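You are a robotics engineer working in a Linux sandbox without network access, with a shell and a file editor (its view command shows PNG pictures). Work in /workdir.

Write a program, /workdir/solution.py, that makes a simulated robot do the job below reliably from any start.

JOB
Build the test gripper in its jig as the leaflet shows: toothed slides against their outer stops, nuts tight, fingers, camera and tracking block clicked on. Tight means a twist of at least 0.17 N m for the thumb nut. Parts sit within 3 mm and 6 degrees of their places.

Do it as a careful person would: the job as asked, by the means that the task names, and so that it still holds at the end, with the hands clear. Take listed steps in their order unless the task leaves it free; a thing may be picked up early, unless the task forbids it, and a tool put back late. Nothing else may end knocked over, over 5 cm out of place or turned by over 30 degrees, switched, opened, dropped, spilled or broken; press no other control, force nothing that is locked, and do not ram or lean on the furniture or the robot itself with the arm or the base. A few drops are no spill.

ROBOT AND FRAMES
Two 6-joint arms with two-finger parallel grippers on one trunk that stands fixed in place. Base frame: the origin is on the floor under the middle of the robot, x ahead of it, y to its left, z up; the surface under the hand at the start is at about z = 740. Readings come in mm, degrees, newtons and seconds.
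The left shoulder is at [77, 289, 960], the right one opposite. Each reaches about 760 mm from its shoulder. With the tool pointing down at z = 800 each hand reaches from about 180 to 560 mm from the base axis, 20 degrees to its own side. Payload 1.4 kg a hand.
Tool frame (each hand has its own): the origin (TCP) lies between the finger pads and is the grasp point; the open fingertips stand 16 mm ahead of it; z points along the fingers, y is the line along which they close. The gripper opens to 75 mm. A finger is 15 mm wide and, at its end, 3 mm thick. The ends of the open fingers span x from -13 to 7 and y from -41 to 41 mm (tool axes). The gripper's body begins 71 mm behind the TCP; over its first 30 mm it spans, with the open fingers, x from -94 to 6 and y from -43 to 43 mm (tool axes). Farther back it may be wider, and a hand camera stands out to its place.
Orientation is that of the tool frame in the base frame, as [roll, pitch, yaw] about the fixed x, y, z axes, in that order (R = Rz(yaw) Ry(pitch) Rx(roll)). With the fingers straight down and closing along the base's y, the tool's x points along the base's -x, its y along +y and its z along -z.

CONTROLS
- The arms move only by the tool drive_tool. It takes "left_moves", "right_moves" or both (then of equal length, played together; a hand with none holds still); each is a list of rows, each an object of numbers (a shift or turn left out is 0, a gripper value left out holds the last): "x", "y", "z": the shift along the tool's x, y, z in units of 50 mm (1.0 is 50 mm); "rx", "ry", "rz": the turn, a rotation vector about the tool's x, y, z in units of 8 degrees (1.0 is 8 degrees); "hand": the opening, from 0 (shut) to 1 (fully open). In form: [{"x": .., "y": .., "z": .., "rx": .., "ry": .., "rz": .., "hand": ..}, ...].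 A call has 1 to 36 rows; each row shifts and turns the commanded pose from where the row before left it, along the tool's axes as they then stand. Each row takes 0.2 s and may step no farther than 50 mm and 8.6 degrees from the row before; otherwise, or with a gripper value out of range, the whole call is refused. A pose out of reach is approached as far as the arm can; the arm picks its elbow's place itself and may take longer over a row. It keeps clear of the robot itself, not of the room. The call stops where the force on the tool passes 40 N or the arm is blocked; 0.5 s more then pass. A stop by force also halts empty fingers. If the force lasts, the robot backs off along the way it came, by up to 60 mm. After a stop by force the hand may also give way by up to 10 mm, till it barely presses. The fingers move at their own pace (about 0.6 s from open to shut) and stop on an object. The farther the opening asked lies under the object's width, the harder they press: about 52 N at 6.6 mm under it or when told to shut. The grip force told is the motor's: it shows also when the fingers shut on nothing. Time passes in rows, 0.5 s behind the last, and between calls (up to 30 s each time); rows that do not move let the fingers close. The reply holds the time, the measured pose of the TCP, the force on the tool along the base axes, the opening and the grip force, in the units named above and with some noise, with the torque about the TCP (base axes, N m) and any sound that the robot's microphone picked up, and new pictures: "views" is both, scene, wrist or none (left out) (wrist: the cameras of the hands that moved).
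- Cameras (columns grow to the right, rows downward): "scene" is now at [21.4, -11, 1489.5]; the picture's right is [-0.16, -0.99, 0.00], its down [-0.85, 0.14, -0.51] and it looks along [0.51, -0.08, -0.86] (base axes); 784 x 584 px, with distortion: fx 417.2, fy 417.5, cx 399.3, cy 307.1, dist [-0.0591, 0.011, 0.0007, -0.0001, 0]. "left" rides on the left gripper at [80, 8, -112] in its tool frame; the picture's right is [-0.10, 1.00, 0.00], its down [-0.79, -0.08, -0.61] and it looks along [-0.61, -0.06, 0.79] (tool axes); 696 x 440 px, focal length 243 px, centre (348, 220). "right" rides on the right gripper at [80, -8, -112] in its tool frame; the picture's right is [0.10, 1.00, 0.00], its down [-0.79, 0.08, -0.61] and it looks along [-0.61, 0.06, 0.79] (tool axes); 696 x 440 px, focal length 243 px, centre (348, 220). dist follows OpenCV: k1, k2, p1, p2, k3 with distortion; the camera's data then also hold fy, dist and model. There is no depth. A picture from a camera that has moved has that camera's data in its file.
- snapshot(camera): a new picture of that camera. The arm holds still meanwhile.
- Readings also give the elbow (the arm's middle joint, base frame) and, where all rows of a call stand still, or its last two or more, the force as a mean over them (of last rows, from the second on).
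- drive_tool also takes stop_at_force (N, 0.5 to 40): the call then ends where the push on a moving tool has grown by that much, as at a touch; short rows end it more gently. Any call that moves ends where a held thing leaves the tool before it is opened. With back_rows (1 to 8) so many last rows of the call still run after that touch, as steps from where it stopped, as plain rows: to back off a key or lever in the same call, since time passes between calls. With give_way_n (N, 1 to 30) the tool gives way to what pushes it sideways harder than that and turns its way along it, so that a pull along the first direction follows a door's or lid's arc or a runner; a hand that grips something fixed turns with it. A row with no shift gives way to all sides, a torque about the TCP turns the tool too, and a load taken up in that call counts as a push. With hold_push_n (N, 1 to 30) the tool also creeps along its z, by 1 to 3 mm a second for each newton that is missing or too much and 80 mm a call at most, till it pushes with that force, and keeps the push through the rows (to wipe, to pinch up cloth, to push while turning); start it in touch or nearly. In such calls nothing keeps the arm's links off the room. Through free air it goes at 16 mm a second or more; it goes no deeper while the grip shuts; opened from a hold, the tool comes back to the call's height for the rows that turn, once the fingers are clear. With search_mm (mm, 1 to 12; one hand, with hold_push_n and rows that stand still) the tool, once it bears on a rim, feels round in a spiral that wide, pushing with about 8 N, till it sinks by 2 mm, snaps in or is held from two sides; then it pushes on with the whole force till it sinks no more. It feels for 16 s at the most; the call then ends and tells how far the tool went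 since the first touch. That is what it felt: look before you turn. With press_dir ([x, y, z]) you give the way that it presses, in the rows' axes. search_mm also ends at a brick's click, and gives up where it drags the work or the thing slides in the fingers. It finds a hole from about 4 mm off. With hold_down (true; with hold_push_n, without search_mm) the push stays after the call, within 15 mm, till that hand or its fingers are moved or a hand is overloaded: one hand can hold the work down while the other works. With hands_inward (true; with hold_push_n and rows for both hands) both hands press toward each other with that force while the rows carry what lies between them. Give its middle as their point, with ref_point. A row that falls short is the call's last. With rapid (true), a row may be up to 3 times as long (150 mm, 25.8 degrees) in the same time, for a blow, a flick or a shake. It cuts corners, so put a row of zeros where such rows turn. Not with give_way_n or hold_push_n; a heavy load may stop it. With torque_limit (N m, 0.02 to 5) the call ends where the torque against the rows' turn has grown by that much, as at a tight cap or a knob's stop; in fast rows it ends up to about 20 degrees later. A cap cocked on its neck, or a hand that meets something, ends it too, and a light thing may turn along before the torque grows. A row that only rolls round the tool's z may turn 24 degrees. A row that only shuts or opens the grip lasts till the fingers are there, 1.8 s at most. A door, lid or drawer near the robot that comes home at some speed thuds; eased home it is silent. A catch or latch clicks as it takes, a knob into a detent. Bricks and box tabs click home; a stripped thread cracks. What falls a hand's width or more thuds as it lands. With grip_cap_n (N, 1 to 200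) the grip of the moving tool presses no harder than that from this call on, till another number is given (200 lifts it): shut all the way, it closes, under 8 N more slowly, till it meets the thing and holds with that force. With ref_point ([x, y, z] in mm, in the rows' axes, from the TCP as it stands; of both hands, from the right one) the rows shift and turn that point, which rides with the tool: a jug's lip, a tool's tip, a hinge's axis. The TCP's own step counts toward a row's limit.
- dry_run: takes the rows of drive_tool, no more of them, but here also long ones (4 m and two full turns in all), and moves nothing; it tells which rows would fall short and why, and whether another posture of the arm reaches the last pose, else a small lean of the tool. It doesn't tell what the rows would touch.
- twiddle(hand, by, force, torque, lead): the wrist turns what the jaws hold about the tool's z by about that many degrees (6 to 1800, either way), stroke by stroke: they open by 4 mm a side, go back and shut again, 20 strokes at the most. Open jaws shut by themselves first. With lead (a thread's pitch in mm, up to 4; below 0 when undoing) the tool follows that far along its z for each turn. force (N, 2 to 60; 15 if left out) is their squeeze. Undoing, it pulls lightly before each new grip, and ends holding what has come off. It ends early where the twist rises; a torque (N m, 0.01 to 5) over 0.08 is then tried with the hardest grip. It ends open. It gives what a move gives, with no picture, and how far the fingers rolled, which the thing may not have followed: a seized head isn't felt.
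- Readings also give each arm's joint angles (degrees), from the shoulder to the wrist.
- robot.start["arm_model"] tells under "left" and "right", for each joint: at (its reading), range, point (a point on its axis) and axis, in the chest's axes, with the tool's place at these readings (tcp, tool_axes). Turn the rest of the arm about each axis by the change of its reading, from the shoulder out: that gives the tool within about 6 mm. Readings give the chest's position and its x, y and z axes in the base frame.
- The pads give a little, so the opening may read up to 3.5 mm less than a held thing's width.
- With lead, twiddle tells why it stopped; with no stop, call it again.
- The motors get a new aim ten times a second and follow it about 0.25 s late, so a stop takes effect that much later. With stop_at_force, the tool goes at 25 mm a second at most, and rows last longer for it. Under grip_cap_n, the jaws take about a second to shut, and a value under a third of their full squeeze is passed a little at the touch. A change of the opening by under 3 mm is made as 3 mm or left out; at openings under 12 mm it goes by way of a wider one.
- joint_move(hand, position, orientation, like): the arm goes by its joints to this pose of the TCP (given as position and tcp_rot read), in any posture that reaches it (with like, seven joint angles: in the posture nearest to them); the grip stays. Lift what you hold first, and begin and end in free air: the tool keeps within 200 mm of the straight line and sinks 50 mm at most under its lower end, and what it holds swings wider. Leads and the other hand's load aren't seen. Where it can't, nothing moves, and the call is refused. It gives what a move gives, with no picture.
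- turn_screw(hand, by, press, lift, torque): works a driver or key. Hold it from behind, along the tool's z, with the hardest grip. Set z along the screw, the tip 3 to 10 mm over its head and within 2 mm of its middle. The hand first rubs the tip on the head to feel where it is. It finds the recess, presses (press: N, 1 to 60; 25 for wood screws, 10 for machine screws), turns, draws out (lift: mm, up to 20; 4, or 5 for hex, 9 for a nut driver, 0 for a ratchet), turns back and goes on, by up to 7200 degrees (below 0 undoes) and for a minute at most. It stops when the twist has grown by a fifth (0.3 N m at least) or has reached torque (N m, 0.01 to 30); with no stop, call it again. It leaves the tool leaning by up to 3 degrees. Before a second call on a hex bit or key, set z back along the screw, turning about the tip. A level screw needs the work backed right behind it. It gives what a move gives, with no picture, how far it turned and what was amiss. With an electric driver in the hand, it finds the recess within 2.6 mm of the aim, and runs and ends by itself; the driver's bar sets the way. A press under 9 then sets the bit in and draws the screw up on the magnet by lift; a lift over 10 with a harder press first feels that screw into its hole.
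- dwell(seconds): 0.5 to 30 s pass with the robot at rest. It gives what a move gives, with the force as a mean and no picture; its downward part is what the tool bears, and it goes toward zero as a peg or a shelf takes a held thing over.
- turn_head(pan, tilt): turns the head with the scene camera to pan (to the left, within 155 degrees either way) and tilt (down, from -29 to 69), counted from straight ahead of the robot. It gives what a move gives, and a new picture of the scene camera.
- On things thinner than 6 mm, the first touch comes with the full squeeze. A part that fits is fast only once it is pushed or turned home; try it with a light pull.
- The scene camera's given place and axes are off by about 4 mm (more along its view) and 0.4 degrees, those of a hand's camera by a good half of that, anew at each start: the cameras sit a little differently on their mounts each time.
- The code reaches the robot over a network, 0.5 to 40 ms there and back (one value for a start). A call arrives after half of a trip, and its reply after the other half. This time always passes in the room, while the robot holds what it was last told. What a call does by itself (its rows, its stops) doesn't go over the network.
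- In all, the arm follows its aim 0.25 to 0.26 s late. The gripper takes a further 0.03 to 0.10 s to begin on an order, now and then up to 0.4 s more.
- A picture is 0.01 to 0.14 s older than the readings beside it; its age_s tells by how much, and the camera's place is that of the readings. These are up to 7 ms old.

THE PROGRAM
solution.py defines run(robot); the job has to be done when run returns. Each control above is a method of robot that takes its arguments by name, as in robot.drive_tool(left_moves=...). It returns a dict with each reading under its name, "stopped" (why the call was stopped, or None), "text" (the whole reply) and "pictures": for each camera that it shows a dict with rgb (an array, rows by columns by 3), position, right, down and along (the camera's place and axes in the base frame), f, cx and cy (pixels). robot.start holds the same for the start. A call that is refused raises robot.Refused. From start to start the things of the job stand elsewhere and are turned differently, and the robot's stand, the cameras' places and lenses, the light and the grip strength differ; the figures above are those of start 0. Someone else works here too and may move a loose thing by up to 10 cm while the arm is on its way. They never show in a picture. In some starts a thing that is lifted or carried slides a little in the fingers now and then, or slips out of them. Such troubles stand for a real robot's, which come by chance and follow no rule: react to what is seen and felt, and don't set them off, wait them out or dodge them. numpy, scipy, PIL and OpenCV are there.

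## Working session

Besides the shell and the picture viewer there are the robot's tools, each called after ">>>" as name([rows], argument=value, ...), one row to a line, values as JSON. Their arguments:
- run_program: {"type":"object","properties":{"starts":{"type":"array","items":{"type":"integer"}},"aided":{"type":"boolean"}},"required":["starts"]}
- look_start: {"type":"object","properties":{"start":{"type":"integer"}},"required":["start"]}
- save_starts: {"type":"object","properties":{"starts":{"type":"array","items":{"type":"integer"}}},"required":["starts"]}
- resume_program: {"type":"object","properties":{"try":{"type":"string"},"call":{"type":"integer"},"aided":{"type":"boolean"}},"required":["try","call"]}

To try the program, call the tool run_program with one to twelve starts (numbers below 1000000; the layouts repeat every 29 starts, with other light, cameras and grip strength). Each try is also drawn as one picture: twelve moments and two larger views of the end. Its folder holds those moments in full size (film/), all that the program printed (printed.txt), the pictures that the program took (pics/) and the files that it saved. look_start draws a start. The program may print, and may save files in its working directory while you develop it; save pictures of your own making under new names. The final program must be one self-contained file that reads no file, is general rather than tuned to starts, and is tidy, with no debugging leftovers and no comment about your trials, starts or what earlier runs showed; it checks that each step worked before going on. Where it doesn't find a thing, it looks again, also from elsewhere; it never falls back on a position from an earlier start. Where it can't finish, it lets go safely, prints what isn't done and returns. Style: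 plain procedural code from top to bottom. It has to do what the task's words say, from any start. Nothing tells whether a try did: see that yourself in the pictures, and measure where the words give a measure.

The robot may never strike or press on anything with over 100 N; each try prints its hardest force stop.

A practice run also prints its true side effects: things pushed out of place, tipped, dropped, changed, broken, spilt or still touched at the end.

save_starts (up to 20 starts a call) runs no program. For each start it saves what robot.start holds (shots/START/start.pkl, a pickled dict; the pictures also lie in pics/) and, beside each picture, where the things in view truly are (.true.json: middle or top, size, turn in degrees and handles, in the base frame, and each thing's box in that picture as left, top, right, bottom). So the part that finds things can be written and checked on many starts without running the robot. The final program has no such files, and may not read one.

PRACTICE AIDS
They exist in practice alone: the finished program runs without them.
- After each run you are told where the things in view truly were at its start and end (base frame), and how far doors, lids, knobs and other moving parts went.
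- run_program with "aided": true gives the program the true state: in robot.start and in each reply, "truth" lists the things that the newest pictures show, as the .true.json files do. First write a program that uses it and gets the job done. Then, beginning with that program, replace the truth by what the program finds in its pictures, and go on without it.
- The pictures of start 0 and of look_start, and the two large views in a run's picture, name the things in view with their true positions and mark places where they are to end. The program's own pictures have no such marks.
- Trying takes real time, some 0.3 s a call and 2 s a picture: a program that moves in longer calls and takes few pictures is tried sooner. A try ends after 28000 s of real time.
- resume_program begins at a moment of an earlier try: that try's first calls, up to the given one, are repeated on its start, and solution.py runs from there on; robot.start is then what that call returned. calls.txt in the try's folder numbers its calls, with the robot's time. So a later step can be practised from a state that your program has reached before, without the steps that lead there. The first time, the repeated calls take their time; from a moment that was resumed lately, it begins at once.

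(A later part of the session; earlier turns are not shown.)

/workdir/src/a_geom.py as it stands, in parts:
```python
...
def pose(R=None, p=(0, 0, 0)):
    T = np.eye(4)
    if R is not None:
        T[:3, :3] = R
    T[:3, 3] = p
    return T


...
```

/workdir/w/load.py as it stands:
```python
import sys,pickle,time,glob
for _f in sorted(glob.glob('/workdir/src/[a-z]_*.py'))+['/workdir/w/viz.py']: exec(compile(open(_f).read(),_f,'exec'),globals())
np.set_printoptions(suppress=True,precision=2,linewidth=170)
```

>>> run_program(starts=[12,13,14,15,16,17,18,19])

```text
start 12: the program ran to its end; ended at 1436 s after 749 calls; force stops 0; side effects: none; picture: runs/049_start12/film.png
truly, at the start (base frame, mm): servo motor middle [309.0, -211.0, 766.0], turned -84.0 degrees; driver card middle [565.0, -264.0, 762.0], turned -90.0 degrees; guide deck middle [327.0, 140.0, 752.0], turned -42.0 degrees; brass pinion middle [380.0, 12.0, 749.0], turned -124.0 degrees; toothed slide middle [427.0, -258.0, 753.0], turned 83.0 degrees; toothed slide middle [330.0, -351.0, 753.0], turned 130.0 degrees; slotted cover middle [573.0, 183.0, 748.0], turned 135.0 degrees; rubber fingertip middle [581.0, -27.0, 749.0], turned 67.0 degrees; rubber fingertip middle [668.0, -250.0, 749.0], turned -102.0 degrees; thumb nut middle [309.0, -4.0, 748.0], turned -151.0 degrees; gripper finger middle [480.0, -286.0, 748.0], turned 156.0 degrees; thumb nut middle [401.0, -143.0, 748.0], turned -46.0 degrees; gripper finger middle [447.0, -441.0, 748.0], turned -115.0 degrees; wrist camera middle [346.0, -288.0, 752.0], turned -99.0 degrees; tracking block middle [460.0, 61.0, 752.0], turned -146.0 degrees; gripper housing middle [495.0, -70.0, 779.0], turned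 -90.0 degrees
truly, at the end (base frame, mm): guide deck middle [495.0, -70.0, 786.0], turned -90.0 degrees; toothed slide middle [503.0, -53.0, 804.0], turned 89.0 degrees; toothed slide middle [487.0, -87.0, 804.0], turned -90.0 degrees; slotted cover middle [495.0, -70.0, 807.0], turned 90.0 degrees; rubber fingertip middle [581.0, -27.0, 749.0], turned 67.0 degrees; rubber fingertip middle [496.0, -40.0, 853.0], turned -91.0 degrees; thumb nut middle [533.0, -70.0, 812.0], turned 52.0 degrees; gripper finger middle [495.0, -33.0, 832.0], turned 89.0 degrees; thumb nut middle [457.0, -70.0, 812.0], turned -53.0 degrees; gripper finger middle [495.0, -106.0, 832.0], turned -91.0 degrees; wrist camera middle [495.0, -140.0, 789.0], turned -91.0 degrees; tracking block middle [495.0, 0.0, 786.0], turned -90.0 degrees; tennis ball middle [562.0, 336.0, 777.0], turned -114.0 degrees

start 13: the program ran to its end; ended at 770 s after 322 calls; force stops 0; side effects: none; picture: runs/049_start13/film.png
truly, at the start (base frame, mm): servo motor middle [656.0, 35.0, 766.0], turned -20.0 degrees; driver card middle [615.0, -264.0, 762.0], turned -90.0 degrees; guide deck middle [584.0, 294.0, 752.0], turned 20.0 degrees; brass pinion middle [431.0, 26.0, 749.0], turned -38.0 degrees; toothed slide middle [422.0, -174.0, 753.0], turned 78.0 degrees; toothed slide middle [455.0, -249.0, 753.0], turned 148.0 degrees; slotted cover middle [478.0, 151.0, 748.0], turned -18.0 degrees; rubber fingertip middle [553.0, -217.0, 749.0], turned 12.0 degrees; rubber fingertip middle [655.0, -150.0, 749.0], turned 29.0 degrees; thumb nut middle [428.0, -102.0, 748.0], turned 17.0 degrees; gripper finger middle [582.0, -305.0, 752.0], turned -96.0 degrees; thumb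 nut middle [359.0, -168.0, 748.0], turned 81.0 degrees; gripper finger middle [694.0, -312.0, 748.0], turned 124.0 degrees; wrist camera middle [459.0, -464.0, 752.0], turned -47.0 degrees; tracking block middle [370.0, 231.0, 752.0], turned 90.0 degrees; tennis ball middle [394.0, 359.0, 777.0], turned -67.0 degrees
truly, at the end (base frame, mm): guide deck middle [544.0, -69.0, 786.0], turned 90.0 degrees; toothed slide middle [553.0, -52.0, 804.0], turned 90.0 degrees; toothed slide middle [536.0, -86.0, 804.0], turned -90.0 degrees; slotted cover middle [545.0, -69.0, 807.0], turned 90.0 degrees; rubber fingertip middle [553.0, -217.0, 749.0], turned 12.0 degrees; rubber fingertip middle [655.0, -150.0, 749.0], turned 29.0 degrees; thumb nut middle [428.0, -102.0, 748.0], turned 17.0 degrees; gripper finger middle [582.0, -305.0, 752.0], turned -96.0 degrees; thumb nut middle [359.0, -168.0, 748.0], turned 81.0 degrees; gripper finger middle [694.0, -312.0, 748.0], turned 124.0 degrees; wrist camera middle [459.0, -464.0, 752.0], turned -47.0 degrees; tracking block middle [370.0, 231.0, 752.0], turned 90.0 degrees; tennis ball middle [394.0, 359.0, 777.0], turned -67.0 degrees; small grey dish middle [394.0, 359.0, 750.0], turned -67.0 degrees

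start 14: the program ran to its end; ended at 501 s after 217 calls; force stops 0; side effects: none; picture: runs/049_start14/film.png
truly, at the start (base frame, mm): servo motor middle [423.0, 212.0, 766.0], turned 42.0 degrees; driver card middle [615.0, -114.0, 762.0], turned -90.0 degrees; guide deck middle [528.0, 261.0, 752.0], turned -114.0 degrees; brass pinion middle [409.0, 397.0, 749.0], turned -153.0 degrees; toothed slide middle [422.0, -96.0, 753.0], turned -175.0 degrees; toothed slide middle [486.0, -168.0, 753.0], turned -119.0 degrees; slotted cover middle [678.0, 239.0, 748.0], turned -179.0 degrees; rubber fingertip middle [669.0, -27.0, 749.0], turned -62.0 degrees; rubber fingertip middle [352.0, 12.0, 749.0], turned -95.0 degrees; thumb nut middle [442.0, 68.0, 748.0], turned 173.0 degrees; gripper finger middle [455.0, -23.0, 748.0], turned 141.0 degrees; thumb nut middle [347.0, -29.0, 748.0], turned -156.0 degrees; gripper finger middle [567.0, -189.0, 751.0], turned -105.0 degrees; wrist camera middle [520.0, -243.0, 752.0], turned -151.0 degrees; tracking block middle [604.0, 400.0, 752.0], turned -143.0 degrees; gripper housing middle [545.0, 80.0, 779.0], turned -90.0 degrees
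truly, at the end (base frame, mm): servo motor middle [544.0, 70.0, 776.0], turned -90.0 degrees; driver card middle [356.0, 107.0, 743.0], turned 0.0 degrees; guide deck middle [528.0, 261.0, 752.0], turned -114.0 degrees; brass pinion middle [409.0, 397.0, 749.0], turned -153.0 degrees; toothed slide middle [422.0, -96.0, 753.0], turned -175.0 degrees; toothed slide middle [486.0, -168.0, 753.0], turned -119.0 degrees; slotted cover middle [678.0, 239.0, 748.0], turned -179.0 degrees; rubber fingertip middle [669.0, -27.0, 749.0], turned -62.0 degrees; rubber fingertip middle [352.0, 12.0, 749.0], turned -95.0 degrees; thumb nut middle [442.0, 68.0, 748.0], turned 173.0 degrees; gripper finger middle [455.0, -23.0, 748.0], turned 141.0 degrees; thumb nut middle [347.0, -29.0, 748.0], turned -156.0 degrees; gripper finger middle [567.0, -189.0, 751.0], turned -105.0 degrees; wrist camera middle [520.0, -243.0, 752.0], turned -151.0 degrees; tracking block middle [604.0, 400.0, 752.0], turned -143.0 degrees; tennis ball middle [570.0, 514.0, 777.0], turned -80.0 degrees

start 15: the program ran to its end; ended at 2020 s after 1295 calls; force stops 0; side effects: none; picture: runs/049_start15/film.png
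truly, at the start (base frame, mm): servo motor middle [291.0, 112.0, 766.0], turned 127.0 degrees; driver card middle [565.0, -114.0, 762.0], turned -90.0 degrees; guide deck middle [406.0, 259.0, 752.0], turned 173.0 degrees; brass pinion middle [439.0, -74.0, 749.0], turned 38.0 degrees; toothed slide middle [384.0, -112.0, 753.0], turned -99.0 degrees; toothed slide middle [389.0, -330.0, 753.0], turned -7.0 degrees; slotted cover middle [630.0, 200.0, 748.0], turned -22.0 degrees; rubber fingertip middle [569.0, -344.0, 749.0], turned -32.0 degrees; rubber fingertip middle [466.0, -192.0, 749.0], turned -25.0 degrees; thumb nut middle [372.0, 116.0, 748.0], turned -144.0 degrees; gripper finger middle [565.0, -168.0, 772.0], turned -90.0 degrees; thumb nut middle [407.0, -6.0, 748.0], turned -19.0 degrees; gripper finger middle [584.0, -242.0, 753.0], turned 1.0 degrees; wrist camera middle [365.0, -189.0, 752.0], turned 163.0 degrees; tracking block middle [536.0, 378.0, 752.0], turned 179.0 degrees; gripper housing middle [495.0, 80.0, 779.0], turned -90.0 degrees
truly, at the end (base frame, mm):

start 16: the program ran to its end; ended at 382 s after 220 calls; force stops 0; side effects: none; picture: runs/049_start16/film.png
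truly, at the start (base frame, mm): servo motor middle [377.0, 167.0, 766.0], turned -166.0 degrees; driver card middle [565.0, -314.0, 762.0], turned -90.0 degrees; guide deck middle [423.0, 61.0, 752.0], turned -54.0 degrees; brass pinion middle [375.0, 288.0, 749.0], turned 159.0 degrees; toothed slide middle [379.0, -272.0, 753.0], turned 130.0 degrees; toothed slide middle [452.0, -287.0, 753.0], turned -81.0 degrees; slotted cover middle [730.0, 87.0, 748.0], turned 63.0 degrees; rubber fingertip middle [632.0, -289.0, 749.0], turned 160.0 degrees; rubber fingertip middle [630.0, -379.0, 749.0], turned -101.0 degrees; thumb nut middle [298.0, -93.0, 748.0], turned -134.0 degrees; gripper finger middle [546.0, -347.0, 753.0], turned -81.0 degrees; thumb nut middle [384.0, -152.0, 748.0], turned -82.0 degrees; gripper finger middle [505.0, -530.0, 748.0], turned 180.0 degrees; wrist camera middle [463.0, -466.0, 752.0], turned 128.0 degrees; tracking block middle [603.0, 139.0, 752.0], turned 113.0 degrees; tennis ball middle [506.0, 328.0, 777.0], turned -101.0 degrees
truly, at the end (base frame, mm): guide deck middle [495.0, -120.0, 786.0], turned -90.0 degrees; brass pinion middle [495.0, -120.0, 800.0], turned 90.0 degrees; toothed slide middle [503.0, -103.0, 804.0], turned 90.0 degrees; toothed slide middle [487.0, -137.0, 804.0], turned -90.0 degrees; slotted cover middle [730.0, 87.0, 748.0], turned 63.0 degrees; rubber fingertip middle [632.0, -289.0, 749.0], turned 160.0 degrees; rubber fingertip middle [630.0, -379.0, 749.0], turned -101.0 degrees; thumb nut middle [298.0, -93.0, 748.0], turned -134.0 degrees; gripper finger middle [546.0, -347.0, 753.0], turned -81.0 degrees; thumb nut middle [384.0, -152.0, 748.0], turned -82.0 degrees; gripper finger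 middle [505.0, -530.0, 748.0], turned 180.0 degrees; wrist camera middle [463.0, -466.0, 752.0], turned 128.0 degrees; tracking block middle [603.0, 139.0, 752.0], turned 113.0 degrees; tennis ball middle [506.0, 328.0, 777.0], turned -101.0 degrees; small grey dish middle [506.0, 328.0, 750.0], turned -101.0 degrees

start 17: the program ran to its end; ended at 1432 s after 741 calls; force stops 0; side effects: gr body was pushed out of place; picture: runs/049_start17/film.png
truly, at the start (base frame, mm): servo motor middle [349.0, 367.0, 766.0], turned 45.0 degrees; driver card middle [565.0, -214.0, 762.0], turned -90.0 degrees; guide deck middle [369.0, 119.0, 752.0], turned -77.0 degrees; brass pinion middle [397.0, 235.0, 749.0], turned -133.0 degrees; toothed slide middle [371.0, -127.0, 753.0], turned 56.0 degrees; toothed slide middle [301.0, -265.0, 753.0], turned -94.0 degrees; slotted cover middle [630.0, -2.0, 748.0], turned -74.0 degrees; rubber fingertip middle [355.0, -268.0, 749.0], turned -97.0 degrees; rubber fingertip middle [636.0, -432.0, 749.0], turned -49.0 degrees; thumb nut middle [277.0, -37.0, 748.0], turned -28.0 degrees; gripper finger middle [612.0, -119.0, 748.0], turned 180.0 degrees; thumb nut middle [391.0, -5.0, 748.0], turned -94.0 degrees; gripper finger middle [609.0, -283.0, 751.0], turned -41.0 degrees; wrist camera middle [437.0, -302.0, 752.0], turned -33.0 degrees; tracking block middle [480.0, 176.0, 752.0], turned 78.0 degrees; tennis ball middle [498.0, 357.0, 777.0], turned -124.0 degrees
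truly, at the end (base frame, mm): guide deck middle [414.0, 88.0, 780.0], turned 58.0 degrees; toothed slide middle [398.0, 78.0, 798.0], turned -122.0 degrees; toothed slide middle [429.0, 97.0, 798.0], turned 59.0 degrees; slotted cover middle [414.0, 88.0, 801.0], turned 58.0 degrees; rubber fingertip middle [355.0, -268.0, 749.0], turned -97.0 degrees; rubber fingertip middle [636.0, -432.0, 749.0], turned -49.0 degrees; thumb nut middle [446.0, 68.0, 806.0], turned -116.0 degrees; gripper finger middle [612.0, -119.0, 748.0], turned 180.0 degrees; thumb nut middle [381.0, 109.0, 806.0], turned 21.0 degrees; gripper finger middle [609.0, -283.0, 751.0], turned -41.0 degrees; wrist camera middle [437.0, -302.0, 752.0], turned -33.0 degrees; tracking block middle [377.0, 29.0, 780.0], turned 58.0 degrees; tennis ball middle [498.0, 357.0, 777.0], turned -124.0 degrees; small grey dish middle [498.0, 357.0, 750.0], turned -124.0 degrees

start 18: the program ran to its end; ended at 1480 s after 740 calls; force stops 1, the hardest at 40 N; side effects: gr body was pushed out of place; picture: runs/049_start18/film.png
truly, at the start (base frame, mm): servo motor middle [594.0, 61.0, 766.0], turned -121.0 degrees; driver card middle [565.0, -214.0, 762.0], turned -90.0 degrees; guide deck middle [468.0, 205.0, 752.0], turned 120.0 degrees; brass pinion middle [317.0, 179.0, 749.0], turned -45.0 degrees; toothed slide middle [350.0, -155.0, 753.0], turned 126.0 degrees; toothed slide middle [377.0, -435.0, 753.0], turned 15.0 degrees; slotted cover middle [621.0, 282.0, 748.0], turned -93.0 degrees; rubber fingertip middle [332.0, -27.0, 749.0], turned -159.0 degrees; rubber fingertip middle [412.0, -294.0, 749.0], turned 30.0 degrees; thumb nut middle [411.0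, -101.0, 748.0], turned 174.0 degrees; gripper finger middle [508.0, -353.0, 748.0], turned 25.0 degrees; thumb nut middle [381.0, 5.0, 748.0], turned 11.0 degrees; gripper finger middle [591.0, -419.0, 748.0], turned -89.0 degrees; wrist camera middle [400.0, -248.0, 752.0], turned -170.0 degrees; tracking block middle [604.0, 137.0, 752.0], turned 9.0 degrees; gripper housing middle [495.0, -20.0, 779.0], turned -90.0 degrees
truly, at the end (base frame, mm): guide deck middle [455.0, 88.0, 784.0], turned -163.0 degrees; brass pinion middle [455.0, 90.0, 797.0], turned 16.0 degrees; toothed slide middle [436.0, 93.0, 800.0], turned -163.0 degrees; toothed slide middle [473.0, 88.0, 802.0], turned 17.0 degrees; slotted cover middle [455.0, 91.0, 804.0], turned 17.0 degrees; rubber fingertip middle [332.0, -27.0, 749.0], turned -159.0 degrees; rubber fingertip middle [412.0, -294.0, 749.0], turned 30.0 degrees; thumb nut middle [443.0, 128.0, 803.0], turned -88.0 degrees; gripper finger middle [508.0, -353.0, 748.0], turned 25.0 degrees; thumb nut middle [465.0, 56.0, 815.0], turned 127.0 degrees; gripper finger middle [591.0, -419.0, 748.0], turned -89.0 degrees; wrist camera middle [400.0, -248.0, 752.0], turned -170.0 degrees; tracking block middle [388.0, 68.0, 784.0], turned 16.0 degrees; tennis ball middle [362.0, 372.0, 777.0], turned -84.0 degrees; small grey dish middle [362.0, 372.0, 750.0], turned -84.0 degrees

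start 19: the program ran to its end; ended at 1625 s after 879 calls; force stops 0; side effects: none; picture: runs/049_start19/film.png
truly, at the start (base frame, mm): servo motor middle [369.0, 214.0, 766.0], turned -54.0 degrees; driver card middle [615.0, -214.0, 762.0], turned -90.0 degrees; guide deck middle [517.0, 165.0, 752.0], turned -85.0 degrees; brass pinion middle [393.0, 95.0, 749.0], turned 55.0 degrees; toothed slide middle [369.0, -182.0, 753.0], turned -71.0 degrees; toothed slide middle [481.0, -334.0, 753.0], turned 66.0 degrees; slotted cover middle [677.0, 190.0, 748.0], turned -56.0 degrees; rubber fingertip middle [657.0, -72.0, 749.0], turned -48.0 degrees; rubber fingertip middle [686.0, -155.0, 749.0], turned -32.0 degrees; thumb nut middle [406.0, 6.0, 748.0], turned -90.0 degrees; gripper finger middle [449.0, -249.0, 748.0], turned -146.0 degrees; thumb nut middle [433.0, -75.0, 748.0], turned -86.0 degrees; gripper finger middle [590.0, -399.0, 748.0], turned 92.0 degrees; wrist camera middle [363.0, -388.0, 752.0], turned -147.0 degrees; tracking block middle [341.0, 127.0, 752.0], turned 110.0 degrees; gripper housing middle [545.0, -20.0, 779.0], turned -90.0 degrees
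truly, at the end (base frame, mm): guide deck middle [545.0, -20.0, 786.0], turned -90.0 degrees; brass pinion middle [545.0, -20.0, 800.0], turned -1.0 degrees; toothed slide middle [553.0, -3.0, 804.0], turned 90.0 degrees; slotted cover middle [545.0, -20.0, 807.0], turned -91.0 degrees; rubber fingertip middle [545.0, 9.0, 853.0], turned -91.0 degrees; rubber fingertip middle [545.0, -49.0, 853.0], turned -93.0 degrees; thumb nut middle [507.0, -20.0, 812.0], turned -145.0 degrees; gripper finger middle [545.0, 16.0, 832.0], turned 89.0 degrees; thumb nut middle [583.0, -21.0, 812.0], turned -122.0 degrees; gripper finger middle [545.0, -56.0, 832.0], turned -92.0 degrees; wrist camera middle [544.0, -90.0, 789.0], turned -91.0 degrees; tracking block middle [546.0, 50.0, 786.0], turned -91.0 degrees; tennis ball middle [482.0, 418.0, 777.0], turned -87.0 degrees; small grey dish middle [482.0, 418.0, 750.0], turned -87.0 degrees
```

```bash
cd /workdir; cat > tr <<'EOF'
#!/bin/bash
# tr RUN : troubles of each start of a run
for d in /workdir/runs/${1}_start*; do echo "== $(basename $d)"; grep -a 'PRINT\|Traceback\|Error\|CHECKPOINT\|  slide ' $d/out.txt | grep -v 'is in place' | awk '/CHECKPOINT/{c=$5; next} {print c, $0}' | sed -E 's/ r[0-9]+\]/]/; s/PRINT (Trouble: )?//; s/; the commanded pose.*//' | cut -c1-${2:-130}; done
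EOF
chmod +x tr; ./tr 049
```

```text
== 049_start12
s14 [743 t1415] no way was found to take the right fingertip.
s14 [744 t1415] no way was found to take the right fingertip.
s14 [745 t1415] no way was found to take the right fingertip.
s14 [746 t1415] no way was found to take the right fingertip.
s14 [747 t1415] no way was found to take the right fingertip.
s14 [748 t1415] no way was found to take the right fingertip.
s14 [749 t1415] no way was found to take the right fingertip.
s14 [749 t1415] Stopped, as too many tries have failed. Not done: right fingertip, the last check of the slides.
== 049_start13
 [4 t7] the rack was not found.
 [6 t9] the rack was not found.
s7 [316 t590] no way was found to take the far thumb nut.
s7 [317 t590] no way was found to take the far thumb nut.
s7 [318 t590] no way was found to take the far thumb nut.
s7 [319 t590] no way was found to take the far thumb nut.
s7 [320 t590] no way was found to take the far thumb nut.
s7 [321 t590] no way was found to take the far thumb nut.
s7 [322 t590] no way was found to take the far thumb nut.
s7 [322 t590] Stopped, as too many tries have failed. Not done: far thumb nut, near thumb nut, tracking block, wrist camera, left 
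== 049_start14
s1 [117 t260] no way was found to take the driver card.
s1 [156 t345] the driver card was not found.
s1 [168 t378] the driver card was not found.
s1 [180 t409] the driver card was not found.
s1 [192 t436] the driver card was not found.
s1 [204 t467] the driver card was not found.
s1 [216 t498] the driver card was not found.
s1 [216 t498] Stopped, as too many tries have failed. Not done: driver card, guide deck, pinion, left slide, right slide, cover, f
== 049_start15
 [4 t6] the leaflet was not found.
s0 [239 t407] the servo does not go in.
s2 [328 t558] no way was found to take the guide deck.
s2 [502 t819] the guide deck does not go in.
s2 [676 t1084] the guide deck does not go in.
s2 [827 t1319] the guide deck does not go in.
s2 [978 t1545] the guide deck does not go in.
s2 [1139 t1784] the guide deck does not go in.
s2 [1286 t2004] the guide deck does not go in.
s2 [1286 t2004] Stopped, as too many tries have failed. Not done: guide deck, pinion, left slide, right slide, cover, far thumb nu
== 049_start16
s6 [214 t360] no way was found to take the cover.
s6 [215 t360] no way was found to take the cover.
s6 [216 t360] no way was found to take the cover.
s6 [217 t360] no way was found to take the cover.
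s6 [218 t360] no way was found to take the cover.
s6 [219 t360] no way was found to take the cover.
s6 [220 t360] no way was found to take the cover.
s6 [220 t360] Stopped, as too many tries have failed. Not done: cover, far thumb nut, near thumb nut, tracking block, wrist camera
== 049_start17
s9 [664 t1244] the left arm was stopped: stopped in row 8 (left hand): the arm was blocked
s9 [690 t1304] the tracking block was not found.
s9 [700 t1329] the tracking block was not found.
s9 [710 t1354] the tracking block was not found.
s9 [720 t1377] the tracking block was not found.
s9 [730 t1402] the tracking block was not found.
s9 [740 t1426] the tracking block was not found.
s9 [740 t1426] Stopped, as too many tries have failed. Not done: tracking block, wrist camera, left finger, right finger, left fin
== 049_start18
s9 [661 t1287] the left arm was stopped: stopped in row 10 (left hand): the arm was blocked
s9 [689 t1348] the tracking block was not found.
s9 [699 t1375] the tracking block was not found.
s9 [709 t1401] the tracking block was not found.
s9 [719 t1424] the tracking block was not found.
s9 [729 t1448] the tracking block was not found.
s9 [739 t1475] the tracking block was not found.
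s9 [739 t1475] Stopped, as too many tries have failed. Not done: tracking block, wrist camera, left finger, right finger, left fin
== 049_start19
s0 [89 t203] the servo does not sit right.
s15 [875 t1610]   slide True [ 0.15 -0.22  0.24  0.11 -0.18 -0.28]
s15 [878 t1620]   slide True [-0.7  -0.2   0.67  0.3  -0.05 -0.2 ]
s15 [878 t1620] The gripper is built.
```

```bash
cd /workdir && for s in 17 18 19 12; do echo "== $s"; sed -n '/CHECKPOINT s9 /,/CHECKPOINT s10 /p' runs/049_start$s/out.txt | grep -v '   look \|hover\|recognise\|at grasp' | cut -c1-190 | head -16; done
```

```text
== 17
[625 t1179 r1061] CHECKPOINT s9 call 625
[627 t1184 r1064] tracking block plan left chain 1 cost 9.0 w 24.0 42.0 42.0 grip [ 0.  0. 13.] tcp [-4.15 -0.   20.  ] lean 20 q [ 27.  58.  60.  54.  71. -60.]
[637 t1204 r1072]   width 23.2 24.0 55.7 [-0.16 -0.67 -0.07  0.19 -0.2  -0.01]
[639 t1205 r1074]   in hand True [-0.12  0.14  0.23  0.31  0.26 -0.16] [0.58 0.27 0.51 0.68 0.58 0.78]
[648 t1221 r1086]   dip [ 0.26  0.07 11.4   0.14 -0.03  0.24]
[649 t1224 r1092]   TEXT None ['heard: snap']
[650 t1224 r1093]   nudged [-1.29  0.02  2.18  0.21  0.3   0.13]
[652 t1225 r1096]   pushed 0 [-1.19  0.11  2.04  0.23  0.26  0.13] [2.6 0.2 3.6]
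[654 t1228 r1102]   pushed 6 [-1.4   0.16  2.22 -0.03  0.23  0.17] [-0.9  1.3  2.1]
[656 t1231 r1108]   pushed 14 [-1.14  0.09  2.14  0.06  0.14  0.28] [0.8 0.5 0.7]
[658 t1234 r1113]   pushed 18 [-1.39  0.1   2.27  0.4   0.04  0.34] [ 2.5 -0.2  2.5]
[660 t1237 r1120]   pushed 22 [-1.22  0.18  2.2  -0.07  0.15  0.24] [ 3.9 -0.9  2.5]
[662 t1241 r1127]   pushed 27 [-1.38  0.21  2.14 -0.05  0.07  0.2 ] [-2.9  1.5  1.2]
[663 t1243 r1131]   TEXT stopped in row 8 (left hand): the arm was blocked; the commanded pose is now the measured one ['stopped in row 8 (left hand): the arm was blocked; the commanded pose
[664 t1244 r1133] PRINT Trouble: the left arm was stopped: stopped in row 8 (left hand): the arm was blocked; the commanded pose is now the measured one.
[680 t1279 r1176]   search seat (0.18298074681921403, (0.37333333333333335, 1.0), array([-3.79, -3.57,  1.12,  0.47,  2.51,  0.27]))
== 18
[624 t1224 r1094] CHECKPOINT s9 call 624
[626 t1229 r1097] tracking block plan left chain 1 cost 6.3 w 24.0 42.0 42.0 grip [ 0.  0. 13.] tcp [-5.3   0.   19.18] lean 30 q [ 26.  49.  79.  34.  64. -60.]
[634 t1245 r1105]   width 23.2 24.0 58.6 [-0.35 -0.18  0.39  0.06 -0.2   0.26]
[636 t1247 r1107]   in hand True [-1.71 -0.06 -0.4  -0.53  0.88 -0.04] [0.63 0.25 0.46 0.62 0.65 0.83]
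[645 t1261 r1120]   dip [-0.25  0.62  9.61  0.    0.27  0.44]
[646 t1264 r1127]   TEXT None ['heard: snap']
[647 t1264 r1128]   nudged [-2.1  -0.56  1.53 -0.14  1.03  0.48]
[649 t1266 r1132]   pushed 0 [-2.12 -0.42  1.49 -0.02  1.17  0.45] [0.6 0.6 1.8]
[651 t1270 r1143]   pushed 6 [-2.46 -0.25  1.58  0.08  1.18  0.48] [-0.2  0.   2.8]
[653 t1273 r1149]   pushed 14 [-2.75 -0.21  1.78  0.14  1.22  0.57] [0.4 0.1 1.8]
[655 t1276 r1156]   pushed 18 [-2.7  -0.27  1.6   0.19  1.21  0.51] [-2.3  1.   0.5]
[657 t1280 r1163]   pushed 22 [-2.35 -0.26  1.68  0.15  1.28  0.51] [-0.3  0.6  2.2]
[659 t1284 r1171]   pushed 27 [-2.9  -0.11  1.85  0.23  1.68  0.52] [-1.  -0.4  2.6]
[660 t1286 r1175]   TEXT stopped in row 10 (left hand): the arm was blocked; the commanded pose is now the measured one ['stopped in row 10 (left hand): the arm was blocked; the commanded po
[661 t1287 r1176] PRINT Trouble: the left arm was stopped: stopped in row 10 (left hand): the arm was blocked; the commanded pose is now the measured one.
[667 t1299 r1198]   TEXT stopped in row 1 (left hand): the force on the tool passed its limit at 40 N (the readings are from after the stop); the commanded pose is now the measured one ['sto
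== 19
[657 t1236 r1130] CHECKPOINT s9 call 657
[659 t1242 r1133] tracking block plan left chain 1 cost 26.0 w 24.0 42.0 42.0 grip [ 0.  0. 13.] tcp [-1.33 -0.   21.03] lean 20 q [ 16.  68.  48.  60.  68. 105.]
[665 t1253 r1138]   width 23.4 24.0 54.1 [-0.31  0.28 -0.17 -0.33 -0.01  0.09]
[667 t1255 r1139]    SLID block [-4.13  0.03  0.98  0.05 10.13  0.06] 0.71 0.77
[667 t1255 r1139]   in hand True [-3.31  0.04  0.17  0.09  9.85  0.06] [0.37 0.44 1.43 1.09 0.78 0.75]
[670 t1263 r1145]    SLID block [ 4.07  0.07  0.07  0.11 -9.72  0.17] 0.72 0.83
[679 t1273 r1158]   dip [ 0.09  0.18  5.67  0.05 -0.48 -0.03]
[681 t1274 r1161]   pushed 0 [ 0.5   0.41  3.02 -0.   -0.57 -0.06] [ 5.6 -0.7  2.1]
[683 t1278 r1167]   pushed 6 [ 0.66  0.46  2.93 -0.21 -0.86 -0.4 ] [0.7 1.1 1.8]
[684 t1281 r1172]   TEXT None ['heard: snap']
[685 t1281 r1173]   pushed 14 [ 0.39  0.08  1.71 -0.13 -0.51 -0.32] [-0.4 -0.1  2.5]
[688 t1285 r1176]   seated? True [ 0.11  0.12  0.09 -0.08 -0.19 -0.25]
[688 t1285 r1176] PRINT The tracking block is in place.
[688 t1285 r1176] CHECKPOINT s10 call 688
== 12
[564 t1116 r1012] CHECKPOINT s9 call 564
[566 t1121 r1014] tracking block plan right chain 1 cost 9.1 w 24.0 42.0 42.0 grip [ 0.  0. 13.] tcp [ 5.3  -0.   19.18] lean 30 q [ 30.  57.  64.  43.  65. -53.]
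[572 t1133 r1019]   width 23.2 24.0 52.7 [-0.67  0.1  -0.09 -0.14 -0.21  0.08]
[574 t1135 r1021]   in hand True [ 0.3  -0.06 -0.02 -0.16  0.01 -0.27] [0.46 0.24 0.41 0.6  0.6  0.75]
[583 t1148 r1033]   dip [-0.57 -0.55  3.42 -0.02 -0.09  0.04]
[585 t1150 r1037]   pushed 0 [-0.59 -0.46  2.09 -0.05 -0.05 -0.07] [-1.1 -1.3  1.9]
[587 t1154 r1045]   pushed 6 [-0.49 -0.04  2.12 -0.14  0.06 -0.44] [ 0.7 -0.2  2.6]
[588 t1157 r1051]   TEXT None ['heard: snap']
[589 t1157 r1052]   pushed 14 [-0.25 -0.36  0.98 -0.16 -0.11 -0.43] [-0.1 -1.4  3.2]
[592 t1161 r1059]   seated? True [-0.1  -0.19  0.11 -0.03 -0.07 -0.27]
[592 t1161 r1059] PRINT The tracking block is in place.
[592 t1161 r1059] CHECKPOINT s10 call 592
```

```bash
cd /workdir && for s in 12 19; do echo "== $s"; grep -a 'heard\|pushed \(14\|18\|22\|27\|32\)' runs/049_start$s/out.txt | cut -c1-150; done; grep -ah 'heard' runs/04[79]*/out.txt | sed -E 's/^\[[^]]*\] *//' | sort | uniq -c
```

```text
== 12
[588 t1157 r1051]   TEXT None ['heard: snap']
[589 t1157 r1052]   pushed 14 [-0.25 -0.36  0.98 -0.16 -0.11 -0.43] [-0.1 -1.4  3.2]
[623 t1211 r1105]   pushed 14 [-0.3  -1.68  1.68 -0.07 -0.33 -0.22] [-0.8 -1.8  3.1]
[624 t1214 r1111]   TEXT None ['heard: snap']
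[625 t1214 r1112]   pushed 18 [-0.07 -1.24  0.57  0.2  -0.35 -0.22] [ 0.  -0.3  1.6]
[658 t1274 r1177]   TEXT None ['heard: snap']
[659 t1274 r1178]   pushed 14 [ 0.13 -1.34  0.92 -0.35 -0.38 -0.38] [-1.  -0.3  0.7]
[703 t1348 r1239]   TEXT None ['heard: snap']
[704 t1348 r1240]   pushed 14 [-1.21  0.75 -0.34  0.19  0.01 -0.26] [-0.3 -0.6  2.4]
== 19
[684 t1281 r1172]   TEXT None ['heard: snap']
[685 t1281 r1173]   pushed 14 [ 0.39  0.08  1.71 -0.13 -0.51 -0.32] [-0.4 -0.1  2.5]
[712 t1324 r1214]   TEXT None ['heard: snap']
[713 t1324 r1215]   pushed 14 [ 0.01 -0.06 -0.09 -0.01 -0.63 -0.12] [-0.6  0.1  0.6]
[740 t1372 r1261]   TEXT None ['heard: snap']
[741 t1372 r1262]   pushed 14 [-0.22 -0.84  1.09 -0.88 -0.14 -0.03] [0.1 1.7 1.4]
[810 t1502 r1355]   TEXT None ['heard: snap']
[811 t1502 r1356]   pushed 14 [-0.7   1.61  0.1   0.57 -0.27 -0.06] [1.5 1.4 1.9]
     25 TEXT None ['heard: snap']
```

```bash
cd /workdir && sed -n '/CHECKPOINT s0 /,/CHECKPOINT s3 /p' runs/049_start15/out.txt | grep -v '   look \|hover\|recognise\|at grasp' | sed -E 's/ t[0-9]+ r[0-9]+\]/]/' | cut -c1-150 | head -84
```

```text
[68] CHECKPOINT s0 call 68
[70]   seated? True [ -23.47 -197.15  -10.88   -0.01   -0.05 -143.49]
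[70] servo plan left chain 1 cost 15.1 w 22 40 40 grip [10.  0. 26.] tcp [ 8.67  0.   34.03] lean 20 q [ 16.  54.  75.  49.  71. 107.]
[76]   width 21.4 22 57.9 [ 0.12 -0.06  0.97  0.04  0.2  -0.1 ]
[78]   in hand True [-0.68 -0.03  1.48 -0.71  0.09 -0.48] [0.39 0.44 0.75 0.67 0.5  0.55]
[81]    SLID servo [  5.97  -0.31  -5.77  -0.4  -11.39  -0.18] 0.45 0.56
[81]    SLID servo [  5.96  -0.3   -5.79  -0.4  -11.38  -0.18] 0.45 0.56
[84]    SLID servo [ 4.03 -0.12 -5.2  -0.29 -6.2  -0.09] 0.49 0.57
[84]    SLID servo [ 4.01 -0.12 -5.21 -0.3  -6.18 -0.08] 0.49 0.57
[87]    SLID servo [-15.32  -0.48   6.85  -0.36  23.16   0.9 ] 0.4 0.52
[87]    SLID servo [-15.33  -0.49   6.91  -0.37  23.2    0.9 ] 0.4 0.52
[91]    SLID servo [ 0.04  0.17  4.47 -0.09 -0.2   0.11] 0.48 0.62
[91]    SLID servo [ 0.05  0.17  4.48 -0.08 -0.23  0.11] 0.48 0.62
[95]   dip [ 0.65 -0.61 17.72  0.04  0.15  0.17]
[97]   pushed 0 [ 1.55  0.53 16.27  0.2  -0.23  0.18] [-1.   0.7  3.4]
[99]   pushed 6 [ 3.55  0.24 15.5  -0.49 -2.    0.15] [-1.   1.2  3.9]
[101]   pushed 8 [ 3.85  0.21 15.48 -0.59 -2.11  0.05] [-0.1  2.1  4.1]
[110]   dip [ 0.71  0.42 18.42  0.14  0.02 -0.02]
[112]   pushed 0 [ 1.15  0.34 16.85  0.09 -0.31 -0.02] [-2.2  0.5  3.9]
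[114]   pushed 6 [ 3.17  0.2  16.06 -0.5  -1.75  0.1 ] [-2.4  1.   3. ]
[116]   pushed 8 [ 3.79  0.22 16.04 -0.6  -1.92 -0.14] [-3.   1.6  3.4]
[121]   dip [ 1.53  0.02 18.44  0.06  0.29 -0.02]
[123]   pushed 0 [ 2.4   0.33 17.07  0.08 -0.22 -0.07] [-1.6  1.1  3. ]
[125]   pushed 6 [ 4.37  0.23 16.34 -0.34 -1.88 -0.13] [-1.6  0.8  2.3]
[127]   pushed 8 [ 4.84  0.17 16.01 -0.32 -2.56  0.13] [-1.8  0.9  3.2]
[132]   dip [-1.43  0.17 17.14  0.07  0.17 -0.06]
[134]   pushed 0 [ 1.6   0.25 16.68 -0.15 -0.91 -0.2 ] [-3.3  1.5  3.2]
[136]   pushed 6 [ 3.77  0.2  16.28 -0.39 -2.09 -0.12] [-2.3  2.2  3.6]
[138]   pushed 8 [ 4.38  0.18 16.07 -0.67 -2.47 -0.05] [-1.7  1.3  2.9]
[143]   dip [ 0.1   0.05 18.39  0.17 -0.05  0.06]
[145]   pushed 0 [ 1.24  0.33 17.    0.13 -0.34  0.01] [-1.9  1.7  3.8]
[147]   pushed 6 [ 3.17  0.17 16.11 -0.51 -2.04  0.07] [-1.3  1.6  3.8]
[149]   pushed 8 [ 3.75  0.17 15.98 -0.6  -2.45  0.09] [0.1 1.6 3.4]
[154]   dip [ 0.02  0.42 17.79  0.    0.19 -0.11]
[156]   pushed 0 [ 1.18  0.39 16.86  0.05 -0.47 -0.12] [-0.7  0.5  3.4]
[158]   pushed 6 [ 2.87  0.2  16.37 -0.55 -1.68  0.09] [-2.4  2.1  1.3]
[160]   pushed 8 [ 3.51  0.15 16.13 -0.56 -2.39  0.1 ] [-0.7  1.1  4.2]
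[167]   dip [ 3.58 -0.08 18.2   0.21 -0.03 -0.16]
[169]   pushed 0 [ 4.03  0.37 17.43  0.17 -0.6  -0.15] [-1.   0.4  2.2]
[171]   pushed 6 [ 4.82  0.2  16.47 -0.42 -2.07 -0.08] [-1.8  0.4  3.2]
[173]   pushed 8 [ 5.08  0.2  16.29 -0.41 -2.29 -0.03] [-5.1  1.   4.1]
[180]   dip [-1.86  0.59 18.28 -0.03 -0.19 -0.07]
[182]   pushed 0 [-1.1   0.26 16.76 -0.02 -0.36 -0.05] [-1.   1.   2.7]
[184]   pushed 6 [ 2.43  0.08 16.16 -0.63 -1.95  0.38] [-1.4  1.6  3.2]
[186]   pushed 8 [ 2.92  0.06 15.94 -0.8  -2.33  0.49] [-1.   1.7  3.6]
[191]    SLID servo [ 2.18 -0.02 -0.77 -0.22 -4.56 -0.31] 0.52 0.57
[191]    SLID servo [ 2.17 -0.03 -0.77 -0.22 -4.55 -0.31] 0.52 0.57
[191]   dip [ 3.63 -0.46 16.96  0.04 -4.57 -0.12]
[193]   pushed 0 [ 5.41  1.28 17.83  0.23 -2.08 -0.21] [-3.   0.9  3.9]
[195]   pushed 6 [ 6.23  1.01 17.79 -0.3  -2.11 -0.01] [-1.5  0.8  2.8]
[197]   pushed 8 [ 6.83  0.66 17.62 -0.75 -2.39 -0.1 ] [0.  0.6 4.3]
[200]    SLID servo [-2.04 -0.01  1.09  0.07  4.52  0.38] 0.57 0.63
[200]    SLID servo [-2.04  0.    1.04  0.09  4.49  0.37] 0.57 0.62
[206]    SLID servo [ 2.39 -0.03 -1.16 -0.09 -4.73 -0.27] 0.52 0.59
[206]    SLID servo [ 2.39 -0.03 -1.17 -0.09 -4.74 -0.27] 0.52 0.59
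[206]   dip [ 1.03  1.26 18.3  -0.12 -4.83 -0.27]
[208]   pushed 0 [ 4.64  0.65 17.54 -0.23 -2.48 -0.19] [-3.   1.1  2.2]
[210]   pushed 6 [ 5.51  0.8  17.81 -0.41 -2.27  0.12] [-0.8  0.5  2. ]
[212]   pushed 8 [ 6.49  0.78 17.94 -0.63 -2.29  0.09] [0.2 0.1 2.5]
[215]    SLID servo [-2.09 -0.03  1.57  0.06  4.45  0.26] 0.57 0.63
[215]    SLID servo [-2.08 -0.04  1.6   0.05  4.47  0.26] 0.57 0.63
[221]   dip [ 2.13  0.31 18.   -0.28  0.16  0.04]
[223]   pushed 0 [ 2.44  0.32 17.56 -0.27 -0.29  0.09] [-1.3  1.2  3.7]
[225]   pushed 6 [ 4.26  0.16 16.82 -0.36 -1.86  0.04] [-0.9  0.9  4.1]
[227]   pushed 8 [ 4.64  0.14 16.55 -0.44 -2.34  0.01] [-2.5  1.   2.6]
[232]   dip [-0.73 -0.56 17.57  0.11 -0.12 -0.05]
[234]   pushed 0 [ 0.78  0.23 17.33  0.24 -0.51 -0.15] [-3.   2.2  3.7]
[236]   pushed 6 [ 3.48  0.09 16.67 -0.33 -2.    0.03] [-1.6  1.1  2.9]
[238]   pushed 8 [ 4.02  0.17 16.56 -0.27 -2.3  -0.13] [-0.6  1.   5.1]
[239] PRINT Trouble: the servo does not go in.
[244]    SLID servo [ 1.25 -0.03 -0.95 -0.02 -2.03 -0.09] 0.54 0.62
[259]   search seat (0.4856856390207682, (0.9753086419753086, 0.54), array([ 1.97, -5.07, -7.95, -1.75, -1.6 , -1.58]))
[259]   seated? None [  71.82 -202.29  -13.31    0.49    0.22  149.97]
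[259] servo plan left chain 1 cost 25.7 w 22 40 40 grip [10.  0. 26.] tcp [ 5.85 -0.   33.  ] lean 20 q [ 25.  58.  60.  57.  72. -63.]
[265]   width 21.4 22 57.8 [-0.07  0.37  1.26 -0.16 -0.11  0.08]
[267]   in hand True [ 0.03 -0.02  1.55 -0.08  0.    0.43] [0.44 0.27 0.44 0.36 0.4  0.58]
[276]   dip [ 0.14  0.08 17.77  0.02  0.16  0.13]
[278]   pushed 0 [ 0.41  0.13  9.36 -0.    0.07  0.18] [-0.1  0.  -0.3]
[281]   seated? True [ 0.66 -0.32 -0.15 -0.35 -0.46  0.29]
[281] PRINT The servo is in place.
[281] CHECKPOINT s1 call 281
[283]   seated? True [221.03  69.6   -4.77  -0.42  -2.77  -0.04]
[283] driver card plan right chain 1 cost 28.1 w 8 26 20 grip [ 0.  0. 31.] tcp [-0.   -8.22 38.46] lean 40 q [ 48.  66.  51.  36. 117.  41.]
[291]   width 7.0 8 57.7 [-1.97  0.05 -0.05 -0.12 -0.1  -0.15]
```

View /workdir/runs/049_start15/film.png

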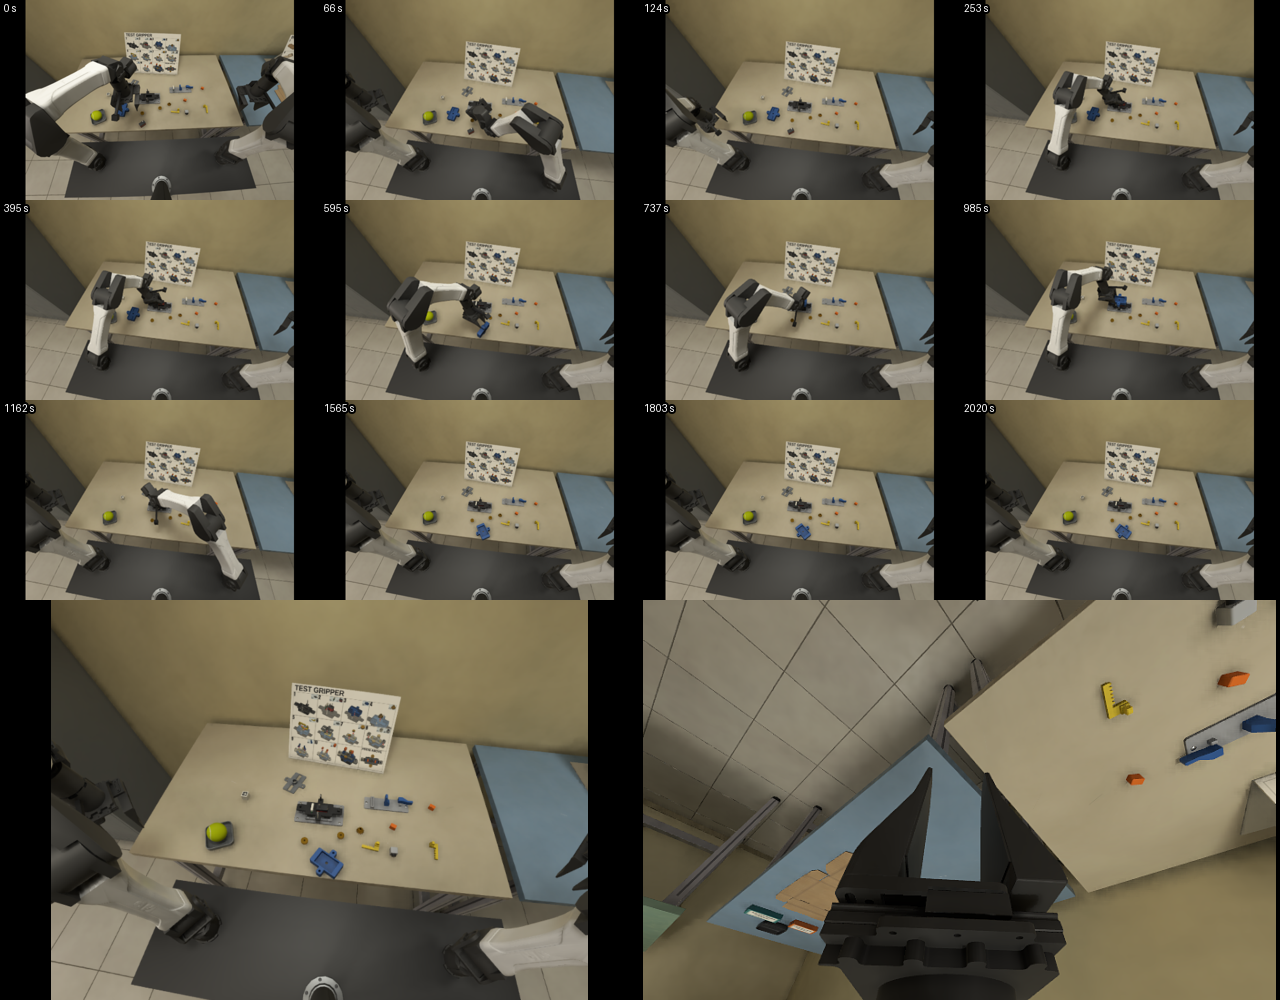

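```bash
cd /workdir && python3 w/v.py 49_15 tcp 55 78 81 87 99; sed -n '/^\[7[0-9] /,/^\[100 /p' runs/049_start15/out.txt | grep 'look\|hover' | cut -c1-170 | head -20
```

```text
[70 t170 r194]   look scene  
[73 t176 r196]   look left hous66 jig46 deck82 serv74 nut74 
[75 t180 r198]   look left hous63 jig46 deck77 serv58 nut71 
[78 t183 r201]   look left hous66 jig51 deck77 serv60 nut69 
[81 t191 r207]   look left nut59 nut69 cove77 serv56 hous71 jig?35 [3.67, 3.67] 
[84 t194 r210]   look left hous69 jig?34 cove68 serv57 nut73 nut66 [3.69, 3.68] 
[87 t197 r213]   look left nut64 nut71 cove64 deck83 serv52 hous68 jig!31 [4.31, 4.33] 
[89 t201 r217]   look left nut60 pini60 nut68 cove78 deck90 serv47 hous71 jig?39 [5.07, 5.12] 
[89 t201 r217]   hover [0. 0.] [-1.18  1.72 28.63  0.63 -0.1  -0.18] [-0.2  -0.27  0.02  0.46 -0.15 -0.23]
[91 t204 r220]   look left hous73 jig?41 deck90 cove81 serv62 pini52 nut67 nut59 [5.29, 5.25] 
[91 t204 r220]   hover [0. 0.] [-1.13  0.13 29.21 -0.02  0.05  0.05] [-0.2  -0.13  0.06  0.36  0.   -0.29]
[93 t207 r223]   look left hous73 jig?41 deck89 cove82 serv61 pini58 nut67 nut59 [5.34, 5.32] 
[93 t207 r223]   hover [0. 0.] [ 0.88  0.03 27.77  0.24  0.03  0.15] [-0.15 -0.28  0.35  0.   -0.03 -0.18]
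[95 t209 r224]   look left hous72 jig?36 deck86 cove81 serv51 nut70 nut64 [4.61, 4.6] 
[97 t210 r227]   look left nut65 nut70 cove83 deck84 serv52 hous73 jig?42 [4.66, 4.69] 
[99 t214 r231]   look left nut69 pini56 nut68 cove83 deck84 serv46 hous75 jig!33 [5.08, 5.14] 
[101 t218 r234]   look left hous73 jig?38 deck83 cove82 serv47 pini55 nut70 nut66 [5.15, 5.14] 
[104 t222 r238]   look left nut63 pini46 nut68 cove81 deck90 serv58 hous71 jig!33 [5.0, 5.1] 
[104 t222 r239]   hover [0. 0.] [-0.85  1.14 27.31 -0.11  0.07  0.08] [-0.18 -0.21  0.15  0.18 -0.03 -0.18]
[106 t225 r241]   look left nut62 pini51 nut71 cove83 deck90 serv56 hous73 jig?34 [5.08, 5.19] 
```

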